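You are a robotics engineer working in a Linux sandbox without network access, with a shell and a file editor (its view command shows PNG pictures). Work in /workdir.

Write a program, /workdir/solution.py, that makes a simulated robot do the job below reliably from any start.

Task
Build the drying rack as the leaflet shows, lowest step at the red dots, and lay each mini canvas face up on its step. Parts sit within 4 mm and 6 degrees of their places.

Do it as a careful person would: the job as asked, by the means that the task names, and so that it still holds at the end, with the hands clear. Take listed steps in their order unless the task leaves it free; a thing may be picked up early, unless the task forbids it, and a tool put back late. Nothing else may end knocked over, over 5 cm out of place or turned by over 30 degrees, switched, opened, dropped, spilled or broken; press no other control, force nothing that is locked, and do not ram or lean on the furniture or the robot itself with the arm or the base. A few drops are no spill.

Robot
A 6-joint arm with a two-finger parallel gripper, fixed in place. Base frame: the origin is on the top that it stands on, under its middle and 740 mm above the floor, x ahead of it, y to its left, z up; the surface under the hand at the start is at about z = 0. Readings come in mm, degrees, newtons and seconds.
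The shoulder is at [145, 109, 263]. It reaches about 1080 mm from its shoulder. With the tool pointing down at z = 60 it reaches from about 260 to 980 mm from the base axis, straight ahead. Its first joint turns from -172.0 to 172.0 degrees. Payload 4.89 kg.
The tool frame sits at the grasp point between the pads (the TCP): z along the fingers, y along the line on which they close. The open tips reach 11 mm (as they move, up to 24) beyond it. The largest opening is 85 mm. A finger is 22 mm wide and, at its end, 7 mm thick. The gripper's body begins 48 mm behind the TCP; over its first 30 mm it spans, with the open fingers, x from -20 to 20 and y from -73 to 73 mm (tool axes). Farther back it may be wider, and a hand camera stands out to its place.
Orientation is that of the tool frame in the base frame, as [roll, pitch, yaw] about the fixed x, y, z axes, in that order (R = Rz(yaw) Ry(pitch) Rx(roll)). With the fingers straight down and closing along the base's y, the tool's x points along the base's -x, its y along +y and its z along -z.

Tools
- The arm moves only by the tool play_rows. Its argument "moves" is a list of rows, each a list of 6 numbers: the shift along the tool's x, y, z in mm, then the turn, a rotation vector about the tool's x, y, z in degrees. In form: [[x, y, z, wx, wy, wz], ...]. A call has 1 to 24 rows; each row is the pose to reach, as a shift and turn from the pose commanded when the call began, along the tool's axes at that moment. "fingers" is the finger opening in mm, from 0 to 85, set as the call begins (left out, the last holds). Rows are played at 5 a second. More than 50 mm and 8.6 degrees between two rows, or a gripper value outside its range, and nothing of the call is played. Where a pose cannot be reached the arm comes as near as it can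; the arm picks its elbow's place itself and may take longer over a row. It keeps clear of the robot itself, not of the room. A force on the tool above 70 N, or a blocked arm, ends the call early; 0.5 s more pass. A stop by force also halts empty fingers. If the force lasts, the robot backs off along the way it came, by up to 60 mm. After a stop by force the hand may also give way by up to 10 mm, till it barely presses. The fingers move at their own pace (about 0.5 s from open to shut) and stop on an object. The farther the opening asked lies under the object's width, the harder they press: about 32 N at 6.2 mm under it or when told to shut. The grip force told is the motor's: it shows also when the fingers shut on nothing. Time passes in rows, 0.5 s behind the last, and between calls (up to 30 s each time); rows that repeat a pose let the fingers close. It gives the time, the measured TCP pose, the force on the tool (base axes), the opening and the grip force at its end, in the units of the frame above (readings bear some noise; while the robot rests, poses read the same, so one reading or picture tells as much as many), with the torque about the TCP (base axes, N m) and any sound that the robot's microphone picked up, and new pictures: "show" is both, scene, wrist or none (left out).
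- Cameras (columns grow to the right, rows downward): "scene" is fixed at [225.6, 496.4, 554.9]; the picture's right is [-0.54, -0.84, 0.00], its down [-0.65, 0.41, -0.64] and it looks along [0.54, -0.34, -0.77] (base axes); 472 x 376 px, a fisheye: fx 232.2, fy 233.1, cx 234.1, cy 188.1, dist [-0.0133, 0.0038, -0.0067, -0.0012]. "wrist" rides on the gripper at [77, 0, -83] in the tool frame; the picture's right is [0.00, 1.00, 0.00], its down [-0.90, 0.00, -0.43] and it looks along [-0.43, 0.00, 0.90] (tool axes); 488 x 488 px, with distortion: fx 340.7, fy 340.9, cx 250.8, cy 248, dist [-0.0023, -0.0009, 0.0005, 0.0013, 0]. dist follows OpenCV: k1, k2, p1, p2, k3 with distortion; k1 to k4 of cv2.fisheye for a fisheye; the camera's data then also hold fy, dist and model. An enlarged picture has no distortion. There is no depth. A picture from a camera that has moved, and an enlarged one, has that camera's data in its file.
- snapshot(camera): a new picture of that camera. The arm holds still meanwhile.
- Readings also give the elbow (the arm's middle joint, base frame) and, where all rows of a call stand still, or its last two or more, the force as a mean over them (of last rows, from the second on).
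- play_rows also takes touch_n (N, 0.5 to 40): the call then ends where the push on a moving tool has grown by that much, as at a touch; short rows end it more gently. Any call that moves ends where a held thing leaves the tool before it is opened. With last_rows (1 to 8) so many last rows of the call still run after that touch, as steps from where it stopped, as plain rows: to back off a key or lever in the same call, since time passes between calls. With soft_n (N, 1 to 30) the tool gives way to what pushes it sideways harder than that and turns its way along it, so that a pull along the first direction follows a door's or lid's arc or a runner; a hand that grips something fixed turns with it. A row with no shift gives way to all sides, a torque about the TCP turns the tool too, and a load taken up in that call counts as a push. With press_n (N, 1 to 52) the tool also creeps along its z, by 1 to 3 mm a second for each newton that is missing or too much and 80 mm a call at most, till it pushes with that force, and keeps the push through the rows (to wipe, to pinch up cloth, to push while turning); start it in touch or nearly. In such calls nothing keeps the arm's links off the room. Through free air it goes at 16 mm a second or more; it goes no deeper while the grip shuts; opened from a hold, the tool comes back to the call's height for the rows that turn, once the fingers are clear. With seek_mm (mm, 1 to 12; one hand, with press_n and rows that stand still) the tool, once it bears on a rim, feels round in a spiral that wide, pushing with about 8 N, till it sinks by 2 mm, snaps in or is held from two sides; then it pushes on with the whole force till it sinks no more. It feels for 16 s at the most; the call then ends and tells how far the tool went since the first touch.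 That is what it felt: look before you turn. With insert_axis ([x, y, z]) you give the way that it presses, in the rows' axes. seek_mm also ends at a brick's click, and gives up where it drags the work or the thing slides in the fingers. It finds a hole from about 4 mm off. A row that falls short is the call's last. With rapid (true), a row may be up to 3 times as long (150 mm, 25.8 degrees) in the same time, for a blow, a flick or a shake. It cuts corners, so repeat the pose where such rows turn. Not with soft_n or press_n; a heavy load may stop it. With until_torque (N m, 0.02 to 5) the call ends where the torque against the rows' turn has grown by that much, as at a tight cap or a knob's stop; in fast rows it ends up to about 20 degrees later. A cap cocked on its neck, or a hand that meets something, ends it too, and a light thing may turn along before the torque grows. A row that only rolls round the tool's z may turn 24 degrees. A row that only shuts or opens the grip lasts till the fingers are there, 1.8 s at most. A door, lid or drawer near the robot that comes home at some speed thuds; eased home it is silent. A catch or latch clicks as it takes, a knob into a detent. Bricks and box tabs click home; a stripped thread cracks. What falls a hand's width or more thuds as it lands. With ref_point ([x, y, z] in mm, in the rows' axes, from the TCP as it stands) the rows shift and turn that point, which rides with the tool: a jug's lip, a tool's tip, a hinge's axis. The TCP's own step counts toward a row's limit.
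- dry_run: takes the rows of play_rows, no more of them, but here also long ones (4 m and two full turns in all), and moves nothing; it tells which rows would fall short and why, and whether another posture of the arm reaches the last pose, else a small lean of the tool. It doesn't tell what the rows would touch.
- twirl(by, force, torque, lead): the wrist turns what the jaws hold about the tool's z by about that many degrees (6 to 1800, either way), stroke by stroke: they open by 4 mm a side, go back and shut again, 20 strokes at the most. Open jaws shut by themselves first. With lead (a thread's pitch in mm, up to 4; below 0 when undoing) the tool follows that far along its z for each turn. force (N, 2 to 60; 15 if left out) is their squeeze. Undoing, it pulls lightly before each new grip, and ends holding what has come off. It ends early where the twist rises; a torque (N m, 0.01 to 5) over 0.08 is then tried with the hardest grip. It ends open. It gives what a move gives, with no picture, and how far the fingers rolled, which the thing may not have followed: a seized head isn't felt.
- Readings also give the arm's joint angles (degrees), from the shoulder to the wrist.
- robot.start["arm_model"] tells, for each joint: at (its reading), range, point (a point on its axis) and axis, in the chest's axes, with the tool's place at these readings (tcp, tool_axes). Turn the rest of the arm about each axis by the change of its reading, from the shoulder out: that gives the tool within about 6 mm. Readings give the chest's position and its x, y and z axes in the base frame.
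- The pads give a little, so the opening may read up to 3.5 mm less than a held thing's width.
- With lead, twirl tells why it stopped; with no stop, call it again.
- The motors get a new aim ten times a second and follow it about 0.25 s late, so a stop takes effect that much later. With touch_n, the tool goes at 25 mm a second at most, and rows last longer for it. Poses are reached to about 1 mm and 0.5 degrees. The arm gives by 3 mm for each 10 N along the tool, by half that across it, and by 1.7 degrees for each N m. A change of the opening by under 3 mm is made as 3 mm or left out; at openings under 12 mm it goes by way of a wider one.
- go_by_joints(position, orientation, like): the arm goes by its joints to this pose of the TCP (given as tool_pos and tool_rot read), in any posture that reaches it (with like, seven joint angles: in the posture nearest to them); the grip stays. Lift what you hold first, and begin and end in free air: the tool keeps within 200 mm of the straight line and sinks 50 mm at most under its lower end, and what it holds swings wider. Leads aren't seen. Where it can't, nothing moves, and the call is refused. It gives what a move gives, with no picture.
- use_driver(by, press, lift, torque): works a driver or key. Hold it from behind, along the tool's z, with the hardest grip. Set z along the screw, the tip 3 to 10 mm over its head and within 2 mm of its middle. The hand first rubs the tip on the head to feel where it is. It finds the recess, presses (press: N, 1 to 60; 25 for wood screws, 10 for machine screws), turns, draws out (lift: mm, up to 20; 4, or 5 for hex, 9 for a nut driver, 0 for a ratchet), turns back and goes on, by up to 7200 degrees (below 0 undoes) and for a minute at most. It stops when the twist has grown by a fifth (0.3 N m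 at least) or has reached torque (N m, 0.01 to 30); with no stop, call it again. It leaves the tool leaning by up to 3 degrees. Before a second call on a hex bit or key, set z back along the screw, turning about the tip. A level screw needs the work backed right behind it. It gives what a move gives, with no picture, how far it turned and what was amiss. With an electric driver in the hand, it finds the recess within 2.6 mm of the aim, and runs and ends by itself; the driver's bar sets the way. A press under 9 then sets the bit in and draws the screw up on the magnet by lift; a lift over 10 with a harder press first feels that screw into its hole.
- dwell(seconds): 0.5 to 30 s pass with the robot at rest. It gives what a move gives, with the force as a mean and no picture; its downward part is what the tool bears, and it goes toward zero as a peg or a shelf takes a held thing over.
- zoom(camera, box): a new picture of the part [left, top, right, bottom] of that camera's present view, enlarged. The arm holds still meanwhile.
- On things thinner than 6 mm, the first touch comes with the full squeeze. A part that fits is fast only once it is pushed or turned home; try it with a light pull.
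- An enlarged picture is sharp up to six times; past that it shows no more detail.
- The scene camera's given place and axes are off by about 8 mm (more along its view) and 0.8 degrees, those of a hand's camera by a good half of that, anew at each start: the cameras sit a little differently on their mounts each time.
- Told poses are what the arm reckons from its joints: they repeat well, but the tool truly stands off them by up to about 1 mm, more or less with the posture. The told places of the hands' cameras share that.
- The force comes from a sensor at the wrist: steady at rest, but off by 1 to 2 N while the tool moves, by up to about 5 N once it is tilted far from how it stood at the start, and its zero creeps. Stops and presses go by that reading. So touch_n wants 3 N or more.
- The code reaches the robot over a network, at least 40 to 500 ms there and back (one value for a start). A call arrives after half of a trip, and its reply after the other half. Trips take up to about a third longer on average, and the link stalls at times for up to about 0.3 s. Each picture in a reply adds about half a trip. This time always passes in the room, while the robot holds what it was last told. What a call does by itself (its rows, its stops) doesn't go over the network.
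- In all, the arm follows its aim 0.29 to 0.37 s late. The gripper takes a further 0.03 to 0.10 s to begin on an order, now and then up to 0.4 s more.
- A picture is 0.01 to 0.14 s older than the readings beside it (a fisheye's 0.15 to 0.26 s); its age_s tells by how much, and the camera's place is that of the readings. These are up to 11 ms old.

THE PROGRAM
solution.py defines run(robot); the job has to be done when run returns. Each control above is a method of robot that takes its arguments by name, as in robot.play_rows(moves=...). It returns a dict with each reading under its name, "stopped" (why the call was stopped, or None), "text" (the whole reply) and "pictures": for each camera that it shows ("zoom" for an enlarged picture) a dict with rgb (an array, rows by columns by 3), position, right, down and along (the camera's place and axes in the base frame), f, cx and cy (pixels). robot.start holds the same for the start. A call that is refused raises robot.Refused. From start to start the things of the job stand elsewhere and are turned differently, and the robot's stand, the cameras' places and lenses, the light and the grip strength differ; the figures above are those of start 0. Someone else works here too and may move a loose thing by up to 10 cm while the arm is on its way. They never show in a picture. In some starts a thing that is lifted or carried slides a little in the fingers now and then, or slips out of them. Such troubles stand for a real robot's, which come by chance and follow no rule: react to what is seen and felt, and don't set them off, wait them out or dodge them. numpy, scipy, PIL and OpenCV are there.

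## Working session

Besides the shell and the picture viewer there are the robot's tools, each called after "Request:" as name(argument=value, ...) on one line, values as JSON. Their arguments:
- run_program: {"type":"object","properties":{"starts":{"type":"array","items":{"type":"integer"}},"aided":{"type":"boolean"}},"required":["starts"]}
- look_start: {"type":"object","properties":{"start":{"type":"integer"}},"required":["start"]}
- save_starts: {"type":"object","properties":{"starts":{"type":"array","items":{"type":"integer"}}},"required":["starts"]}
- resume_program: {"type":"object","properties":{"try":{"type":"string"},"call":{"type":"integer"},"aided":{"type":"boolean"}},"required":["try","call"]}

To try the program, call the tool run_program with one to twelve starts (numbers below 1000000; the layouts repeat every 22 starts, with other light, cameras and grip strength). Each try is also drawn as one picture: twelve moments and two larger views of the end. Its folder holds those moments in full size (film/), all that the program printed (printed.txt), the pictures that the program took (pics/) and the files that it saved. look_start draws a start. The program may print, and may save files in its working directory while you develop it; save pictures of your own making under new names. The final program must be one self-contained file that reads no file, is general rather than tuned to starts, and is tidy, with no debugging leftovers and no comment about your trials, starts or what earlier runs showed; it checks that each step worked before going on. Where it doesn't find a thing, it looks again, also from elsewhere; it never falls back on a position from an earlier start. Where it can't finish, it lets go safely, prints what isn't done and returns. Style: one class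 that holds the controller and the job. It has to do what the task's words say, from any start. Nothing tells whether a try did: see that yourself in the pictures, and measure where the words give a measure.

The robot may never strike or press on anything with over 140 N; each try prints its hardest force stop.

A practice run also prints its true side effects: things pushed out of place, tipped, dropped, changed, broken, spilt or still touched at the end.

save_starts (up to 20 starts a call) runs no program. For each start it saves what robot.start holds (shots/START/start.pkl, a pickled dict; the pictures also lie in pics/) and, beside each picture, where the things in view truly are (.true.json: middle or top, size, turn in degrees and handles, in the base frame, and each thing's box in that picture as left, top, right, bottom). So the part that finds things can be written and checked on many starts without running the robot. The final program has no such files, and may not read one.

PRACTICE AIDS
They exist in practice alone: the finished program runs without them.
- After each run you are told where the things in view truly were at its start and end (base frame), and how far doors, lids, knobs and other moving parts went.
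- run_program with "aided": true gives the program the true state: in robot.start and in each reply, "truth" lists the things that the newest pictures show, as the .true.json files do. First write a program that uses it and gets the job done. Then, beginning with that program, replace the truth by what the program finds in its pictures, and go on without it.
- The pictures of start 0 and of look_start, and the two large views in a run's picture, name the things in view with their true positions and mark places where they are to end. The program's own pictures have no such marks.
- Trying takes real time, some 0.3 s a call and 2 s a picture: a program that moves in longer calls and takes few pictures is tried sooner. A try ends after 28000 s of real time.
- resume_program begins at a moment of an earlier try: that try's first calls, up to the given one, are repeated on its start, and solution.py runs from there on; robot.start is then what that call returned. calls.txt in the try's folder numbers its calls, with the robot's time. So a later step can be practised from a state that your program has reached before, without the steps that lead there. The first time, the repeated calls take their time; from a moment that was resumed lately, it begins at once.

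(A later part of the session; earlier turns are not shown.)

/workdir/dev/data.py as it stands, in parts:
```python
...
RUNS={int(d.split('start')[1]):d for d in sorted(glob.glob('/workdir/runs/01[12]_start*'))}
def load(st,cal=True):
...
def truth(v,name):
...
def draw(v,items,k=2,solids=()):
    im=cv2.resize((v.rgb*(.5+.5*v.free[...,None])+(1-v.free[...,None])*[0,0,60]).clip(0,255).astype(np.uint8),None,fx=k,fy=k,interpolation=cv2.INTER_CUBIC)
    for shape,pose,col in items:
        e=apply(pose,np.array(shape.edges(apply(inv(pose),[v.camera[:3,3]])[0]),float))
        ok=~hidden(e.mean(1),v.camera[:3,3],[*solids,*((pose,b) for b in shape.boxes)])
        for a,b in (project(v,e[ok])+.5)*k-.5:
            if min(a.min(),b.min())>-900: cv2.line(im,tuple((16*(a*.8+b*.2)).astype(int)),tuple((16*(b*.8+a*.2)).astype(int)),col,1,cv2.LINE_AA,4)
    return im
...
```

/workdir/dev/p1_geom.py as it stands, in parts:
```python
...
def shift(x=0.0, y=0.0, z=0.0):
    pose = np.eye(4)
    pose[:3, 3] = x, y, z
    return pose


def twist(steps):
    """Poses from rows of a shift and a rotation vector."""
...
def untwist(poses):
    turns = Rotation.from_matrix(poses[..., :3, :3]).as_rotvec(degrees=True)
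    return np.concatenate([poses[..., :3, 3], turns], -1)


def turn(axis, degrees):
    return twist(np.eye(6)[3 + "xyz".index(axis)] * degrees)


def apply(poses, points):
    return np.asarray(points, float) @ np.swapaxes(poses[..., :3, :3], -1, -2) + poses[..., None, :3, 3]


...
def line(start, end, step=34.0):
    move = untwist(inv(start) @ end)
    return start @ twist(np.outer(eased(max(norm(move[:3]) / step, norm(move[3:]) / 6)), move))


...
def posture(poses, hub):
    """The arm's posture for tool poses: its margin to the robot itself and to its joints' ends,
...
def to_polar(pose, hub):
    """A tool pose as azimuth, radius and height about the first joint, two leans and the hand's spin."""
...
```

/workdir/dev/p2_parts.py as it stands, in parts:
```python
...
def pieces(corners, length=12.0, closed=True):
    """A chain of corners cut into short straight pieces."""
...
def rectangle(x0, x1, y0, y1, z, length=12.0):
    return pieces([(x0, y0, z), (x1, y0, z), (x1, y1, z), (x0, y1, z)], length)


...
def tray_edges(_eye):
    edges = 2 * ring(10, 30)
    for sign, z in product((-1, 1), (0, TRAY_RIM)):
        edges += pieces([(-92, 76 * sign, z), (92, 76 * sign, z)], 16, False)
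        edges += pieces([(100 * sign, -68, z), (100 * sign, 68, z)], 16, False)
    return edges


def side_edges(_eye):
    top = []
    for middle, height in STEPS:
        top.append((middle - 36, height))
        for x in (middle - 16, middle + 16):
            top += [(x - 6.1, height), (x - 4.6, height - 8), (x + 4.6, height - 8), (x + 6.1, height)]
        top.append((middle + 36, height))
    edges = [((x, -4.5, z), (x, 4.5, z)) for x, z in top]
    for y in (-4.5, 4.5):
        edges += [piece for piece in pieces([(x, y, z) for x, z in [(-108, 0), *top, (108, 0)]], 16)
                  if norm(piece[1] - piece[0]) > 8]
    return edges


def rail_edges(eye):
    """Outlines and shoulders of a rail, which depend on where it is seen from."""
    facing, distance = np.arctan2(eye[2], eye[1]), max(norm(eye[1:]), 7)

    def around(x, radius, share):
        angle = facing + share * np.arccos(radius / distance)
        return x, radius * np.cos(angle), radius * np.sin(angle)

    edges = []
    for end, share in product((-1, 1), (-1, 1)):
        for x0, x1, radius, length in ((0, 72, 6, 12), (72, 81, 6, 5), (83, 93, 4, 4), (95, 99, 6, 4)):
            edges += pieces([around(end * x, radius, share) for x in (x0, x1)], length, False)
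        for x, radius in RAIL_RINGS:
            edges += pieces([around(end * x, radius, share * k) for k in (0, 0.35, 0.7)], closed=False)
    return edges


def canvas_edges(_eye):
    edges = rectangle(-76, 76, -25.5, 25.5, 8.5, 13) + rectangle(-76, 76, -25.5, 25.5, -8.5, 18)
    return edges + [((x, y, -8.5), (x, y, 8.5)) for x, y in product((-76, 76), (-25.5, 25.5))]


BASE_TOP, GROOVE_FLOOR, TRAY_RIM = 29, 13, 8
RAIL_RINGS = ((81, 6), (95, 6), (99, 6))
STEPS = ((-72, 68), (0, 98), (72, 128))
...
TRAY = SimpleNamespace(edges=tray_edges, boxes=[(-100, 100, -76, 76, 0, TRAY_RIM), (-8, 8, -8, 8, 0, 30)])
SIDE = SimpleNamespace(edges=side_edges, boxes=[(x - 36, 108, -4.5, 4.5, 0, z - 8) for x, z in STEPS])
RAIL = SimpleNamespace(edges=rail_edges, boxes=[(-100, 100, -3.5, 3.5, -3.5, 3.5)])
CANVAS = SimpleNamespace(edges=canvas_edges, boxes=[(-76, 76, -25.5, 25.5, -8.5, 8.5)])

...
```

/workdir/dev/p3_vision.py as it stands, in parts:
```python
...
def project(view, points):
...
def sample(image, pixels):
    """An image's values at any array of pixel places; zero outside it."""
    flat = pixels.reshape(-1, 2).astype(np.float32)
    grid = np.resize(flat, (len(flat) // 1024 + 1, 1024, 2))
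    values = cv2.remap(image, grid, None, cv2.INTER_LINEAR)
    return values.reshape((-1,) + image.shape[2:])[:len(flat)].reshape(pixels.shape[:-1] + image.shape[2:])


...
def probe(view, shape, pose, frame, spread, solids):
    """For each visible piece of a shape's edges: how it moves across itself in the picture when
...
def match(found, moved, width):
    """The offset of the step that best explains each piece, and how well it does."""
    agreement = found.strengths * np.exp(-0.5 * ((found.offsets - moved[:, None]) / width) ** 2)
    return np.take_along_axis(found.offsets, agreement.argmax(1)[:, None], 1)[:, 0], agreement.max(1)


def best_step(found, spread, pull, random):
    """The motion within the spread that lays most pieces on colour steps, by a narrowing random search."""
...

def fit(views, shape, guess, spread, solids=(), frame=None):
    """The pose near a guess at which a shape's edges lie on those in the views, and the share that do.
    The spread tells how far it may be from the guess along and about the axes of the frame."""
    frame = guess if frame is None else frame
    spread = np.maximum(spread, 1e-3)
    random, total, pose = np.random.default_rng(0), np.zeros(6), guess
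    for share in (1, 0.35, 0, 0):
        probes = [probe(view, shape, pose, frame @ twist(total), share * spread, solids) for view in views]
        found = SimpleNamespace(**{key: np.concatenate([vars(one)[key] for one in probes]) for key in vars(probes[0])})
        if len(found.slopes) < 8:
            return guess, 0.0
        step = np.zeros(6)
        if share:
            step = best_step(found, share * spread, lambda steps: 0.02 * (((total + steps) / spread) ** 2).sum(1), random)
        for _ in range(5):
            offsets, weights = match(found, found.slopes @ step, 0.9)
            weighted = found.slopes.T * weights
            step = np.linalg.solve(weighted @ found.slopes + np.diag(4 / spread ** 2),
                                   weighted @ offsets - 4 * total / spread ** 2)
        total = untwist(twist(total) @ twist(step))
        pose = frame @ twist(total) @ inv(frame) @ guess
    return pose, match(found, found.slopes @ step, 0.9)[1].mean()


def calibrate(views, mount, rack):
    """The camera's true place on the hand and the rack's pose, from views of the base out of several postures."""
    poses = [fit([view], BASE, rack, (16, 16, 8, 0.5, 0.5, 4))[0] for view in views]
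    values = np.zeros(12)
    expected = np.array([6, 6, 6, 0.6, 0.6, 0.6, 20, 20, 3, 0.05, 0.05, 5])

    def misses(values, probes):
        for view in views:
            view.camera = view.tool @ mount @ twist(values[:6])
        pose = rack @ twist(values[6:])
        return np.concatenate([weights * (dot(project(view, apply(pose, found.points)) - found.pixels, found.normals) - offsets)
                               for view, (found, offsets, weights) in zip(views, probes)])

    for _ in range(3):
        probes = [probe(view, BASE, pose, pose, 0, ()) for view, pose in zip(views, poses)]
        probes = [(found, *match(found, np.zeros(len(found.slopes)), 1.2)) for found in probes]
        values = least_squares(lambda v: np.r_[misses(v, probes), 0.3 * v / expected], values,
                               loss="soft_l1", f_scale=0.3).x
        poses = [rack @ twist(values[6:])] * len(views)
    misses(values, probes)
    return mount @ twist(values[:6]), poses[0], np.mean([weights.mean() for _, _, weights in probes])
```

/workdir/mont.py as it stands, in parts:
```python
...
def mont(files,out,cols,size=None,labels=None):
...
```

```bash
cd /workdir && cat > dev/t_hand.py <<'E'
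exec(open('/workdir/dev/data.py').read())
from collections import defaultdict
R=defaultdict(list);rng=np.random.default_rng(1);ims={}
K=dict(drip=('tray',TRAY),stepped=('side',SIDE),wooden=('rail',RAIL),green=('green mini canvas',CANVAS),magenta=('magenta mini canvas',CANVAS),violet=('violet mini canvas',CANVAS))
for st in RUNS:
    V,m,r,r0=load(st)
    for i,v in enumerate(V):
        w=v.tag.split()
        if w[-1] not in('hover','held'): continue
        n,sh=K[w[0]];T=min(truth(v,n),key=lambda T:norm((T-v.tool)[:3,3]))
        if norm((T-v.tool)[:2,3])>45 or (st==15 and i>25): continue
        if w[-1]=='hover': P,q=fit([v],sh,T@twist(rng.uniform(-1,1,6)*[3,2,0,0,0,1]),(6,4,0,0,0,2))
        else:
            if [t for t in v.truth if t['tilt']>3 and n in t['name'] and n!='rail' and norm(t['centre']-v.tool[:3,3])<60]: continue
            G=v.tool@twist(rng.uniform(-1,1,6)*[3,0,4,0,3,0])@inv(v.tool)@T
            if n=='rail': T=T@turn('x',np.degrees(np.arctan2(*(inv(T)@v.tool)[1:3,2]*[1,-1])));G=v.tool@twist(rng.uniform(-1,1,6)*[3,0,2,0,2,0])@inv(v.tool)@T
            P,q=fit([v],sh,G,(8,1,8,.5,6,1),frame=v.tool)
        e=untwist(inv(T)@P);R[n[-6:],w[-1]].append([q,*e,st,i]);ims[st,i]=(v,sh,P)
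for k in sorted(R):
    a=np.array(R[k]);print(k,len(a),'q',np.percentile(a[:,0],[0,50,100]),'med',np.median(a[:,1:7],0),'sd',a[:,1:7].std(0));print('    worst',a[np.argsort(-abs(a[:,1:7]-np.median(a[:,1:7],0)).max(1))[:2]].round(1).tolist())
sel=eval(sys.argv[1]) if len(sys.argv)>1 else []
if sel: mont([draw(ims[k][0],[(*ims[k][1:],(0,255,0))],2)[:800,200:800] for k in sel],'pics/m.png',4,480,sel)
E
python3 dev/t_hand.py "[(13,22),(13,23),(13,26),(13,27)]"
```

```text
('canvas', 'held') 16 q [0.63 0.72 0.77] med [ 0.27  0.28 -2.37  0.02 -0.04 -0.03] sd [0.78 0.54 1.03 0.05 0.5  0.2 ]
    worst [[0.7, 0.3, -1.0, -4.4, -0.1, 0.9, -0.3, 10.0, 44.0], [0.7, 0.8, -0.8, -4.3, -0.0, -1.2, 0.1, 10.0, 42.0]]
('canvas', 'hover') 21 q [0.45 0.49 0.79] med [ 0.51 -0.01 -0.   -0.   -0.   -0.12] sd [1.48 0.46 0.   0.   0.   0.33]
    worst [[0.6, -3.8, -0.1, 0.0, 0.0, -0.0, -0.3, 7.0, 39.0], [0.6, -2.8, -0.0, -0.0, -0.0, -0.0, 0.4, 13.0, 43.0]]
('rail', 'held') 42 q [0.55 0.63 0.73] med [-0.22 -0.05 -2.93 -0.    0.23 -0.16] sd [1.22 0.54 1.21 0.04 0.8  0.21]
    worst [[0.6, -5.0, 1.4, -3.1, 0.1, -0.5, -0.4, 16.0, 31.0], [0.6, -3.8, 0.6, -2.8, 0.1, -0.7, -0.7, 16.0, 35.0]]
('rail', 'hover') 42 q [0.43 0.49 0.66] med [ 0.15  0.06 -0.   -0.   -0.    0.04] sd [0.89 0.48 0.   0.   0.   0.35]
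    worst [[0.4, -3.6, -0.5, -0.0, 0.0, 0.0, 0.1, 10.0, 28.0], [0.5, -2.0, 0.8, -0.0, 0.0, 0.0, 0.1, 12.0, 37.0]]
('side', 'held') 14 q [0.55 0.62 0.67] med [-0.09  0.03 -0.33 -0.04  0.12 -0.17] sd [1.09 0.46 0.97 0.09 0.58 0.23]
    worst [[0.6, 1.8, 0.4, -0.6, -0.1, -0.8, 0.1, 12.0, 24.0], [0.6, -1.8, 0.2, 0.7, 0.0, 1.1, -0.2, 7.0, 23.0]]
('side', 'hover') 15 q [0.56 0.62 0.68] med [-0.18  0.06 -0.   -0.   -0.   -0.08] sd [0.85 0.57 0.   0.   0.   0.32]
    worst [[0.6, 2.9, -0.0, -0.0, -0.0, -0.0, 0.5, 11.0, 22.0], [0.7, -0.2, -1.2, 0.0, 0.0, 0.0, -0.3, 18.0, 22.0]]
('tray', 'held') 7 q [0.58 0.61 0.68] med [ 0.62  0.14 -0.51  0.05  0.08 -0.18] sd [0.89 0.55 1.1  0.13 0.49 0.17]
    worst [[0.6, -0.2, -0.4, 2.3, -0.1, 0.4, -0.3, 18.0, 21.0], [0.6, -0.8, 0.1, -0.3, -0.1, 0.1, -0.0, 10.0, 21.0]]
('tray', 'hover') 9 q [0.43 0.59 0.69] med [-0.17 -0.46  0.   -0.    0.   -0.24] sd [0.54 0.89 0.   0.   0.   0.23]
    worst [[0.5, 0.3, 1.2, 0.0, -0.0, -0.0, -0.2, 16.0, 20.0], [0.5, -0.2, 1.1, 0.0, -0.0, 0.0, -0.4, 7.0, 20.0]]
```

View /workdir/pics/m.png

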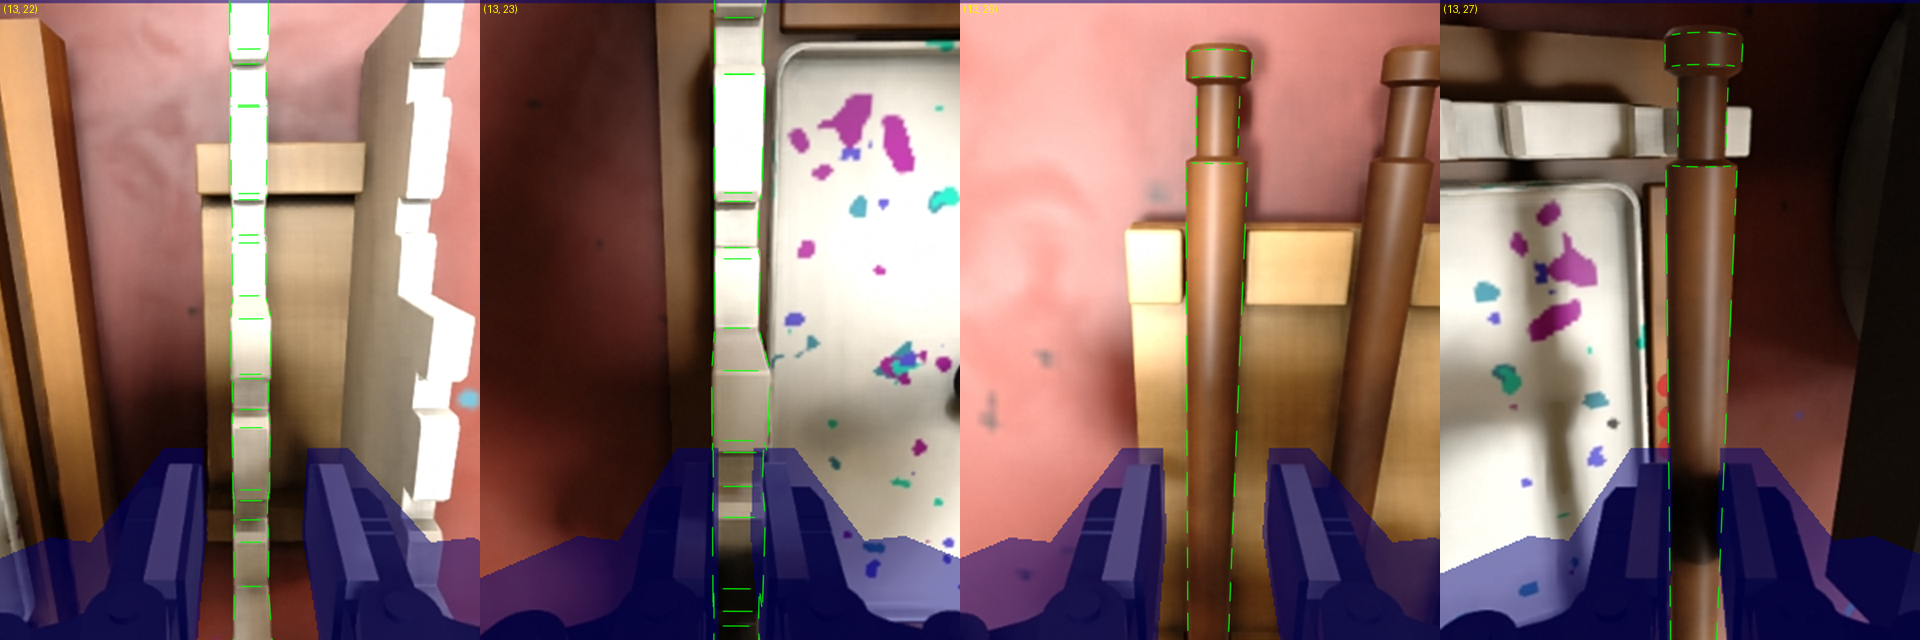

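```bash
cd /workdir && sed -i 's/\[:800,200:800\]/[:420,290:710]/; s/,4,480,sel/,4,420,sel/' dev/t_hand.py && python3 dev/t_hand.py "[(16,31),(16,35),(10,28),(12,37),(7,39),(13,43),(11,22),(10,44)]" >/dev/null
```

```text
(no output)
```

View /workdir/pics/m.png

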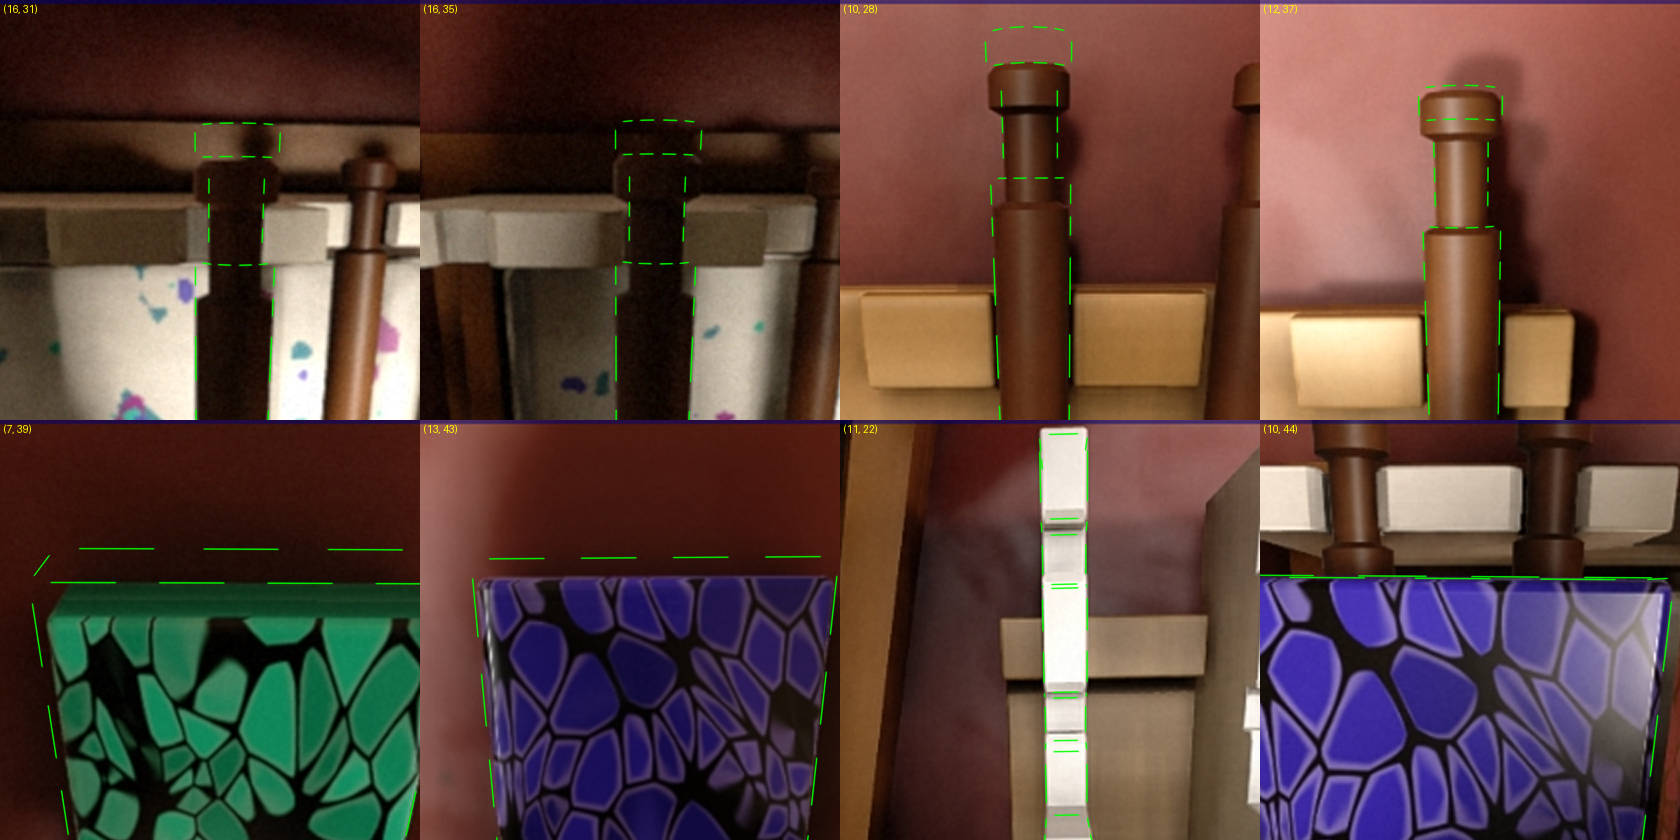

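```bash
cd /workdir && cat > dev/t_dims.py <<'E'
exec(open('/workdir/dev/data.py').read())
D=[]
for st in RUNS:
    V,m,r,r0=load(st)
    D+=[(st,i,v) for i,v in enumerate(V) if v.tag.endswith(('hover','top')) and not(st in(11,15) and i>24)]
def rows(key,name): return [(v,min(truth(v,name or v.tag.split()[0]+' mini canvas'),key=lambda T:norm((T-v.tool)[:3,3]))) for st,i,v in D if v.tag.startswith(key) and (truth(v,name or v.tag.split()[0]+' mini canvas'))]
# rectified averages
def avg(R,sh,xs,ys,z,both=True):
    out=[]
    for v,T in R:
        P,q=fit([v],sh,T,(1.2,1.5,0,0,0,.7))
        if (inv(P)@v.camera)[0,3]<0 and both: P=P@turn('z',180)
        X,Y=np.meshgrid(xs,ys);im=sample(v.rgb,project(v,apply(P,np.stack([X,Y,0*X+z],-1).reshape(-1,3)))).reshape(*X.shape,3)
        out.append(im)
    return out
R=[x for x in rows('wooden','rail') if x[0].tag.endswith('hover')]
A=avg(R[:42:6],RAIL,np.arange(76,104,.0625),np.arange(-8,8,.0625),0)+avg(R[:42:6],RAIL,np.arange(76,104,.0625),np.arange(-8,8,.0625),6)[:1]
ims=[]
for a in A:
    a=(a*200/np.percentile(a,90)).clip(0,255).astype(np.uint8).copy()
    for x in range(78,103,2): cv2.line(a,((x-76)*16,0),((x-76)*16,20 if x%10 else 40),(0,255,0))
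    for y in(-6,-4,4,6): cv2.line(a,(0,(y+8)*16),(20,(y+8)*16),(0,255,0));cv2.line(a,(170,(y+8)*16),(190,(y+8)*16),(0,255,0))
    ims.append(a)
mont(ims,'pics/m.png',4)
def q(R,sh): return np.mean([fit([v],sh,T,(1.2,1.5,0,0,0,.7))[1] for v,T in R])
R=rows(('green','magenta','violet'),None)
for tag in('top','hover'):
  RR=[x for x in R if x[0].tag.endswith(tag)][:16]
  for z in (8.5,7.5,6.5,-8): print('canvas',tag,z,[round(q(RR,SimpleNamespace(edges=lambda e:rectangle(-76+c,76-c,-25.5+c,25.5-c,z,13),boxes=[(-76+c,76-c,-25.5+c,25.5-c,min(z,-8),max(z,7))])),2) for c in(0,.25,.5,.75,1,1.5)])
R=rows('drip','tray')[::2]
for z in (5,6,7,8,9,10,12): print('tray',z,[round(q(R,SimpleNamespace(edges=lambda e:rectangle(-100+c,100-c,-76+c,76-c,z,16),boxes=[])),2) for c in(0,.5,1)])
E
python3 dev/t_dims.py | sed 's/np.float64//g'
```

```text
canvas top 8.5 [(0.62), (0.68), (0.64), (0.64), (0.65), (0.55)]
canvas top 7.5 [(0.66), (0.68), (0.64), (0.64), (0.64), (0.53)]
canvas top 6.5 [(0.69), (0.68), (0.64), (0.64), (0.62), (0.52)]
canvas top -8 [(0.0), (0.0), (0.0), (0.0), (0.0), (0.0)]
canvas hover 8.5 [(0.55), (0.64), (0.63), (0.62), (0.62), (0.54)]
canvas hover 7.5 [(0.66), (0.65), (0.64), (0.63), (0.57), (0.52)]
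canvas hover 6.5 [(0.67), (0.63), (0.62), (0.56), (0.54), (0.52)]
canvas hover -8 [(0.0), (0.0), (0.0), (0.0), (0.0), (0.0)]
tray 5 [(0.72), (0.66), (0.64)]
tray 6 [(0.73), (0.69), (0.66)]
tray 7 [(0.74), (0.73), (0.68)]
tray 8 [(0.74), (0.76), (0.7)]
tray 9 [(0.77), (0.73), (0.76)]
tray 10 [(0.69), (0.75), (0.76)]
tray 12 [(0.51), (0.66), (0.71)]
```

View /workdir/pics/m.png

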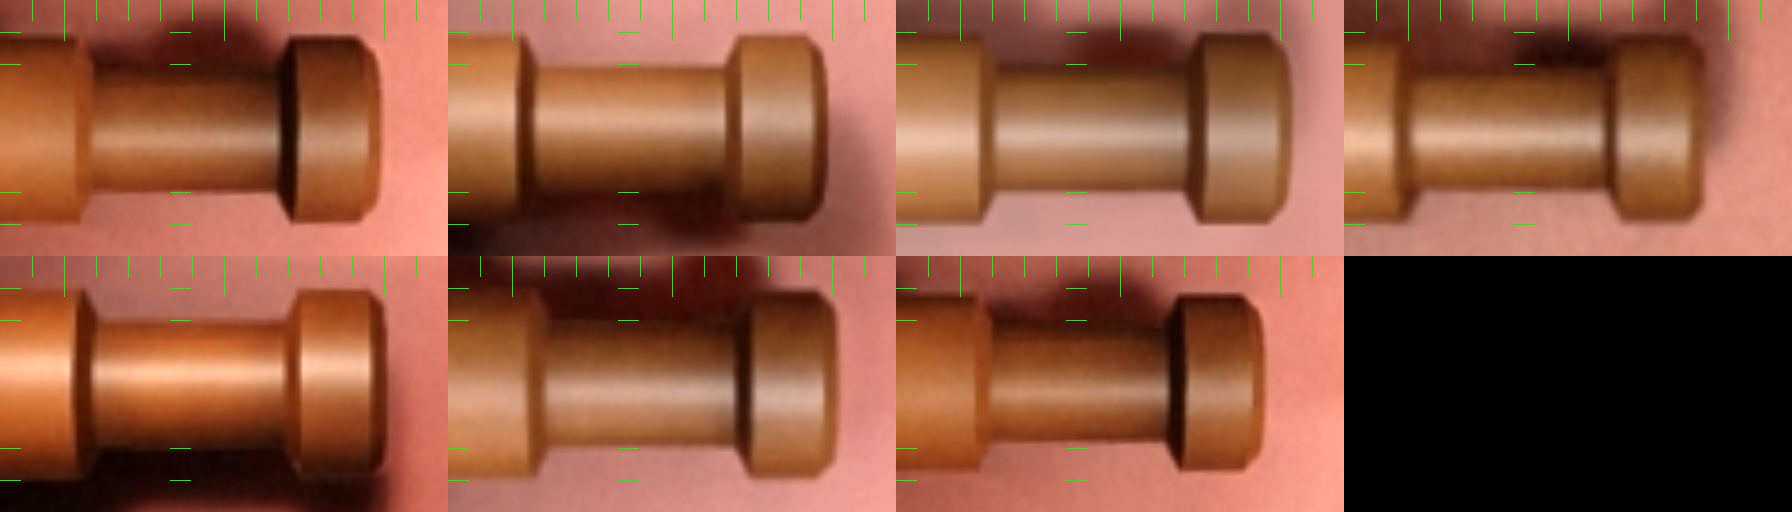

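```bash
cd /workdir && python3 - <<'E'
s=open('dev/p2_parts.py').read()
a=s.index("    edges = []\n    for end, share");b=s.index("def canvas_edges")
s=s[:a]+'''    edges = []
    for end, share in product((-1, 1), (-1, 1)):
        outline = [around(end * x, radius, share) for x, radius in ((0, 5.85), (72, 5.85), *RAIL_RINGS)]
        edges += pieces(outline[:2], 12, False) + pieces(outline[1:], 3.1, False)
        for x, radius in RAIL_RINGS:
            edges += pieces([around(end * x, radius, share * k) for k in (0, 0.6)], closed=False)
    return edges


'''+s[b:]
s=s.replace("RAIL_RINGS = ((81, 6), (95, 6), (99, 6))","RAIL_RINGS = ((81, 5.85), (82, 3.9), (94, 3.9), (95, 5.85), (99, 5.85), (100, 4.7))")
s=s.replace("rectangle(-76, 76, -25.5, 25.5, 8.5, 13) + rectangle(-76, 76, -25.5, 25.5, -8.5, 18)","rectangle(-75.85, 75.85, -25.35, 25.35, 7.2, 13) + rectangle(-76, 76, -25.4, 25.4, -8.2, 18)")
s=s.replace("boxes=[(-76, 76, -25.5, 25.5, -8.5, 8.5)]","boxes=[(-76, 76, -25.5, 25.5, -8.5, 7.4)]")
s=s.replace("TRAY_RIM = 29, 13, 8","TRAY_RIM = 29, 13, 8.5").replace("76 * sign","75.8 * sign").replace("100 * sign","99.8 * sign")
s=s.replace("top += [(x - 6.1, height), (x - 4.6, height - 8), (x + 4.6, height - 8), (x + 6.1, height)]","notch = [(6.1, 0), (4.6, 1.5), (4.6, 8)]\n            top += [(x - a, height - b) for a, b in notch] + [(x + a, height - b) for a, b in notch[::-1]]")
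s=s.replace("if norm(piece[1] - piece[0]) > 8]","if norm(piece[1] - piece[0]) > 6]")
s=s.replace("SIDE = SimpleNamespace(edges=side_edges, boxes=[(x - 36, 108, -4.5, 4.5, 0, z - 8) for x, z in STEPS])","""SIDE = SimpleNamespace(edges=side_edges, boxes=[(x - 36, 108, -4.5, 4.5, 0, z - 8) for x, z in STEPS] + [
    (x + a, x + b, -4.5, 4.5, 0, z - 0.6) for x, z in STEPS for a, b in ((-36, -21), (-11, 11), (21, 36))])""")
open('dev/p2_parts.py','w').write(s)
s=open('dev/p3_vision.py').read()
a=s.index("def fit(views");b=s.index("def calibrate")
s=s[:a]+'''def fit(views, shape, guess, spread, solids=(), frame=None):
    """The pose near a guess at which a shape's edges lie on those in the views, and the share that do.
    The spread tells how far it may be from the guess along and about the axes of the frame."""
    frame = guess if frame is None else frame
    spread, random = np.maximum(spread, 1e-3), np.random.default_rng(0)

    def pose_at(total):
        return frame @ twist(total) @ inv(frame) @ guess

    def pull(totals):
        return 0.015 * ((totals / spread) ** 2).sum(-1)

    def refine(total, share):
        probes = [probe(view, shape, pose_at(total), frame @ twist(total), share * spread, solids) for view in views]
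        found = SimpleNamespace(**{key: np.concatenate([vars(one)[key] for one in probes]) for key in vars(probes[0])})
        if len(found.slopes) < 8:
            return total, 0.0
        step = best_step(found, share * spread, lambda steps: pull(total + steps), random) if share else np.zeros(6)
        for width in (1.5, 1.1, 0.9, 0.9):
            offsets, weights = match(found, found.slopes @ step, width)
            weighted = found.slopes.T * weights
            step = np.linalg.solve(weighted @ found.slopes + np.diag(4 / spread ** 2),
                                   weighted @ offsets - 4 * total / spread ** 2)
        return untwist(twist(total) @ twist(step)), match(found, found.slopes @ step, 0.9)[1].mean()

    total = refine(refine(np.zeros(6), 1)[0], 0.35)[0]
    lengthwise = np.r_[(inv(frame) @ pose_at(total))[:3, 0], 0, 0, 0]
    reach = min(norm(lengthwise * spread), 6)
    trials = [refine(total + lengthwise * x, 0) for x in (0, *np.arange(-reach, reach + 0.1, 0.75))]
    total, quality = refine(max(trials, key=lambda trial: trial[1] - pull(trial[0]))[0], 0)
    return pose_at(total), quality


'''+s[b:]
open('dev/p3_vision.py','w').write(s)
E
time python3 dev/t_hand.py "[(16,31),(16,35),(10,28),(12,37),(7,39),(13,43),(11,22),(10,44)]"; python3 dev/t_close.py | grep -A0 True
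```

```text
('canvas', 'held') 16 q [0.65 0.72 0.8 ] med [-0.09  0.29 -0.59  0.02 -0.07 -0.16] sd [1.55 0.51 0.91 0.05 0.43 0.21]
    worst [[0.7, -4.2, -1.0, -2.6, -0.1, 0.7, -0.3, 10.0, 44.0], [0.7, -4.1, 0.2, 0.0, 0.0, 0.5, -0.2, 12.0, 43.0]]
('canvas', 'hover') 21 q [0.46 0.7  0.8 ] med [-0.1   0.02  0.   -0.    0.   -0.24] sd [1.77 0.5  0.   0.   0.   0.32]
    worst [[0.7, 6.3, -0.4, -0.0, 0.0, -0.0, 0.0, 11.0, 39.0], [0.5, -3.1, 1.3, -0.0, -0.0, 0.0, -0.7, 10.0, 43.0]]
('rail', 'held') 42 q [0.56 0.67 0.73] med [ 0.1  -0.04 -0.71 -0.   -0.17 -0.17] sd [0.72 0.53 1.14 0.04 0.85 0.21]
    worst [[0.6, 0.9, -0.8, -4.2, -0.1, 0.9, -0.2, 10.0, 37.0], [0.6, 0.9, -0.8, -3.7, -0.1, 2.1, -0.2, 10.0, 35.0]]
('rail', 'hover') 42 q [0.46 0.52 0.64] med [ 0.46  0.06 -0.    0.    0.    0.03] sd [0.6  0.47 0.   0.   0.   0.34]
    worst [[0.5, -0.9, -0.6, 0.0, -0.0, -0.0, -0.5, 13.0, 26.0], [0.5, -0.7, 0.4, -0.0, -0.0, 0.0, 0.2, 12.0, 31.0]]
('side', 'held') 14 q [0.51 0.6  0.67] med [ 0.41  0.08 -0.17 -0.03 -0.17 -0.14] sd [0.85 0.47 1.   0.09 0.53 0.22]
    worst [[0.7, 0.8, -0.6, -2.6, -0.0, -0.0, 0.2, 10.0, 25.0], [0.6, -1.8, 0.2, 0.6, -0.0, 1.1, -0.2, 7.0, 23.0]]
('side', 'hover') 15 q [0.56 0.6  0.69] med [-0.33  0.08 -0.   -0.   -0.   -0.08] sd [0.42 0.56 0.   0.   0.   0.32]
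    worst [[0.7, -0.3, -1.2, 0.0, 0.0, 0.0, -0.3, 18.0, 22.0], [0.6, 0.8, -0.1, -0.0, -0.0, -0.0, 0.4, 11.0, 22.0]]
('tray', 'held') 7 q [0.56 0.6  0.69] med [-0.21  0.14 -0.44 -0.06  0.05 -0.2 ] sd [0.84 0.41 1.11 0.14 0.41 0.19]
    worst [[0.7, -0.3, -0.4, 2.2, -0.1, 0.6, -0.3, 18.0, 21.0], [0.6, 1.7, 0.1, -0.9, 0.1, -0.5, 0.1, 11.0, 21.0]]
('tray', 'hover') 9 q [0.41 0.59 0.7 ] med [-0.21 -0.05  0.   -0.   -0.   -0.25] sd [0.55 0.83 0.   0.   0.   0.23]
    worst [[0.6, -0.8, -1.6, 0.0, 0.0, 0.0, 0.1, 13.0, 20.0], [0.4, -1.5, 0.6, -0.0, 0.0, 0.0, -0.3, 10.0, 20.0]]
('canvas', True) 30 score 1.0 1.14 q [0.56 0.7  0.77] mean [ 0.13 -0.18 -0.1 ] sd [0.53 0.35 0.32] max [1.04 0.98 0.74]
--
('rail', True) 72 score 0.68 0.93 q [0.46 0.58 0.66] mean [-0.09 -0.12 -0.02] sd [0.47 0.54 0.32] max [1.07 1.45 0.71]
--
('side', True) 24 score 0.65 1.0 q [0.5  0.58 0.66] mean [-0.1  -0.02 -0.07] sd [0.4  0.35 0.34] max [0.92 0.71 0.64]
--
('tray', True) 12 score 0.75 0.94 q [0.58 0.64 0.72] mean [-0.04 -0.06 -0.18] sd [0.58 0.49 0.35] max [1.25 0.91 0.8 ]
real	0m17.444s
user	0m30.845s
sys	0m0.519s
```

```bash
cd /workdir
cat > dev/t_stop.py <<'E'
exec(open('/workdir/dev/data.py').read())
hub=np.array([60.,0,263])
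for st in RUNS:
    L=pickle.load(open(RUNS[st]+'/log.pkl','rb'))
    for i,l in enumerate(L):
        if l[:2]==('plan','stop') and not(st==11 and i>200):
            p=L[i-1];T=shift(*p[2]);T[:3,:3]=Rotation.from_euler('xyz',p[3],degrees=True).as_matrix();P=posture(T,hub)
            print(st,round(p[1]),np.round(to_polar(T,hub)),'m %.0f roll %.0f'%(P.margin,P.roll),p[6][:150],[x for x in l[2].split('\n') if 'joint ang' in x])
E
python3 dev/t_stop.py
```

```text
13 126 [-32. 664. 304.  -0.  15.  -0.] m 119 roll -10 stopped in row 18: the arm was blocked (hand on something outside); the commanded pose is now the measured one ['joint angles: [-42.6, 32.6, 0.0, 65.9, 83.8, 93.0, -10.2]']
14 113 [-55. 534. 309.   1.  16.   1.] m 94 roll -12 stopped in row 20: the arm was blocked (hand on something outside); the commanded pose is now the measured one ['joint angles: [-68.2, 14.9, 0.0, 90.6, 90.2, 93.0, -12.0]']
15 252 [ 45. 273. 156.  -0.   5.  -1.] m 34 roll -27 stopped in row 22: the held thing left the tool; the commanded pose is now the measured one ['joint angles: [17.6, -17.4, 0.0, 149.7, 127.7, 92.5, -27.4]']
18 722 [-77. 660. 310.  -0.   0.  25.] m 50 roll 13 stopped in row 22: the held thing left the tool; the commanded pose is now the measured one ['joint angles: [-88.5, 23.3, 0.0, 81.7, 104.9, 90.1, 13.0]']
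19 120 [-17. 576. 312.  -0.  15.  -0.] m 187 roll -12 stopped in row 16: the arm was blocked; the commanded pose is now the measured one ['joint angles: [-28.9, 20.2, 0.0, 83.1, 88.6, 93.4, -11.7]']
7 120 [-60. 746. 311.  -0.  16.   0.] m 36 roll -9 stopped in row 12: the arm was blocked; the commanded pose is now the measured one ['joint angles: [-69.8, 47.5, 0.0, 39.6, 71.4, 92.7, -8.8]']
7 122 [-61. 737. 310.   0.  16.   0.] m 45 roll -9 stopped in row 6: the arm was blocked; the commanded pose is now the measured one ['joint angles: [-71.0, 45.6, 0.0, 43.0, 72.9, 92.6, -8.9]']
8 112 [-14. 692. 310.   1.  16.   0.] m 86 roll -10 stopped in row 22: the arm was blocked (hand on something outside); the commanded pose is now the measured one ['joint angles: [-24.3, 37.5, 0.0, 57.0, 78.8, 92.3, -9.5]']
8 114 [-15. 694. 288.   0.  14.   1.] m 100 roll -9 stopped in row 3: the arm was blocked (hand on something outside); the commanded pose is now the measured one ['joint angles: [-24.9, 37.3, 0.0, 60.7, 83.7, 92.6, -9.4]']
8 123 [-25. 625. 310.   0.  16.   1.] m 148 roll -10 stopped in row 18: the arm was blocked (hand on something outside); the commanded pose is now the measured one ['joint angles: [-36.4, 27.4, 0.0, 73.0, 85.0, 92.7, -10.3]']
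9 169 [ -0. 425. 187.  -7.   7. -44.] m 137 roll -57 stopped in row 5: the held thing left the tool; the commanded pose is now the measured one ['joint angles: [-13.3, 4.8, 0.0, 125.2, 124.6, 98.6, -56.9]']
```

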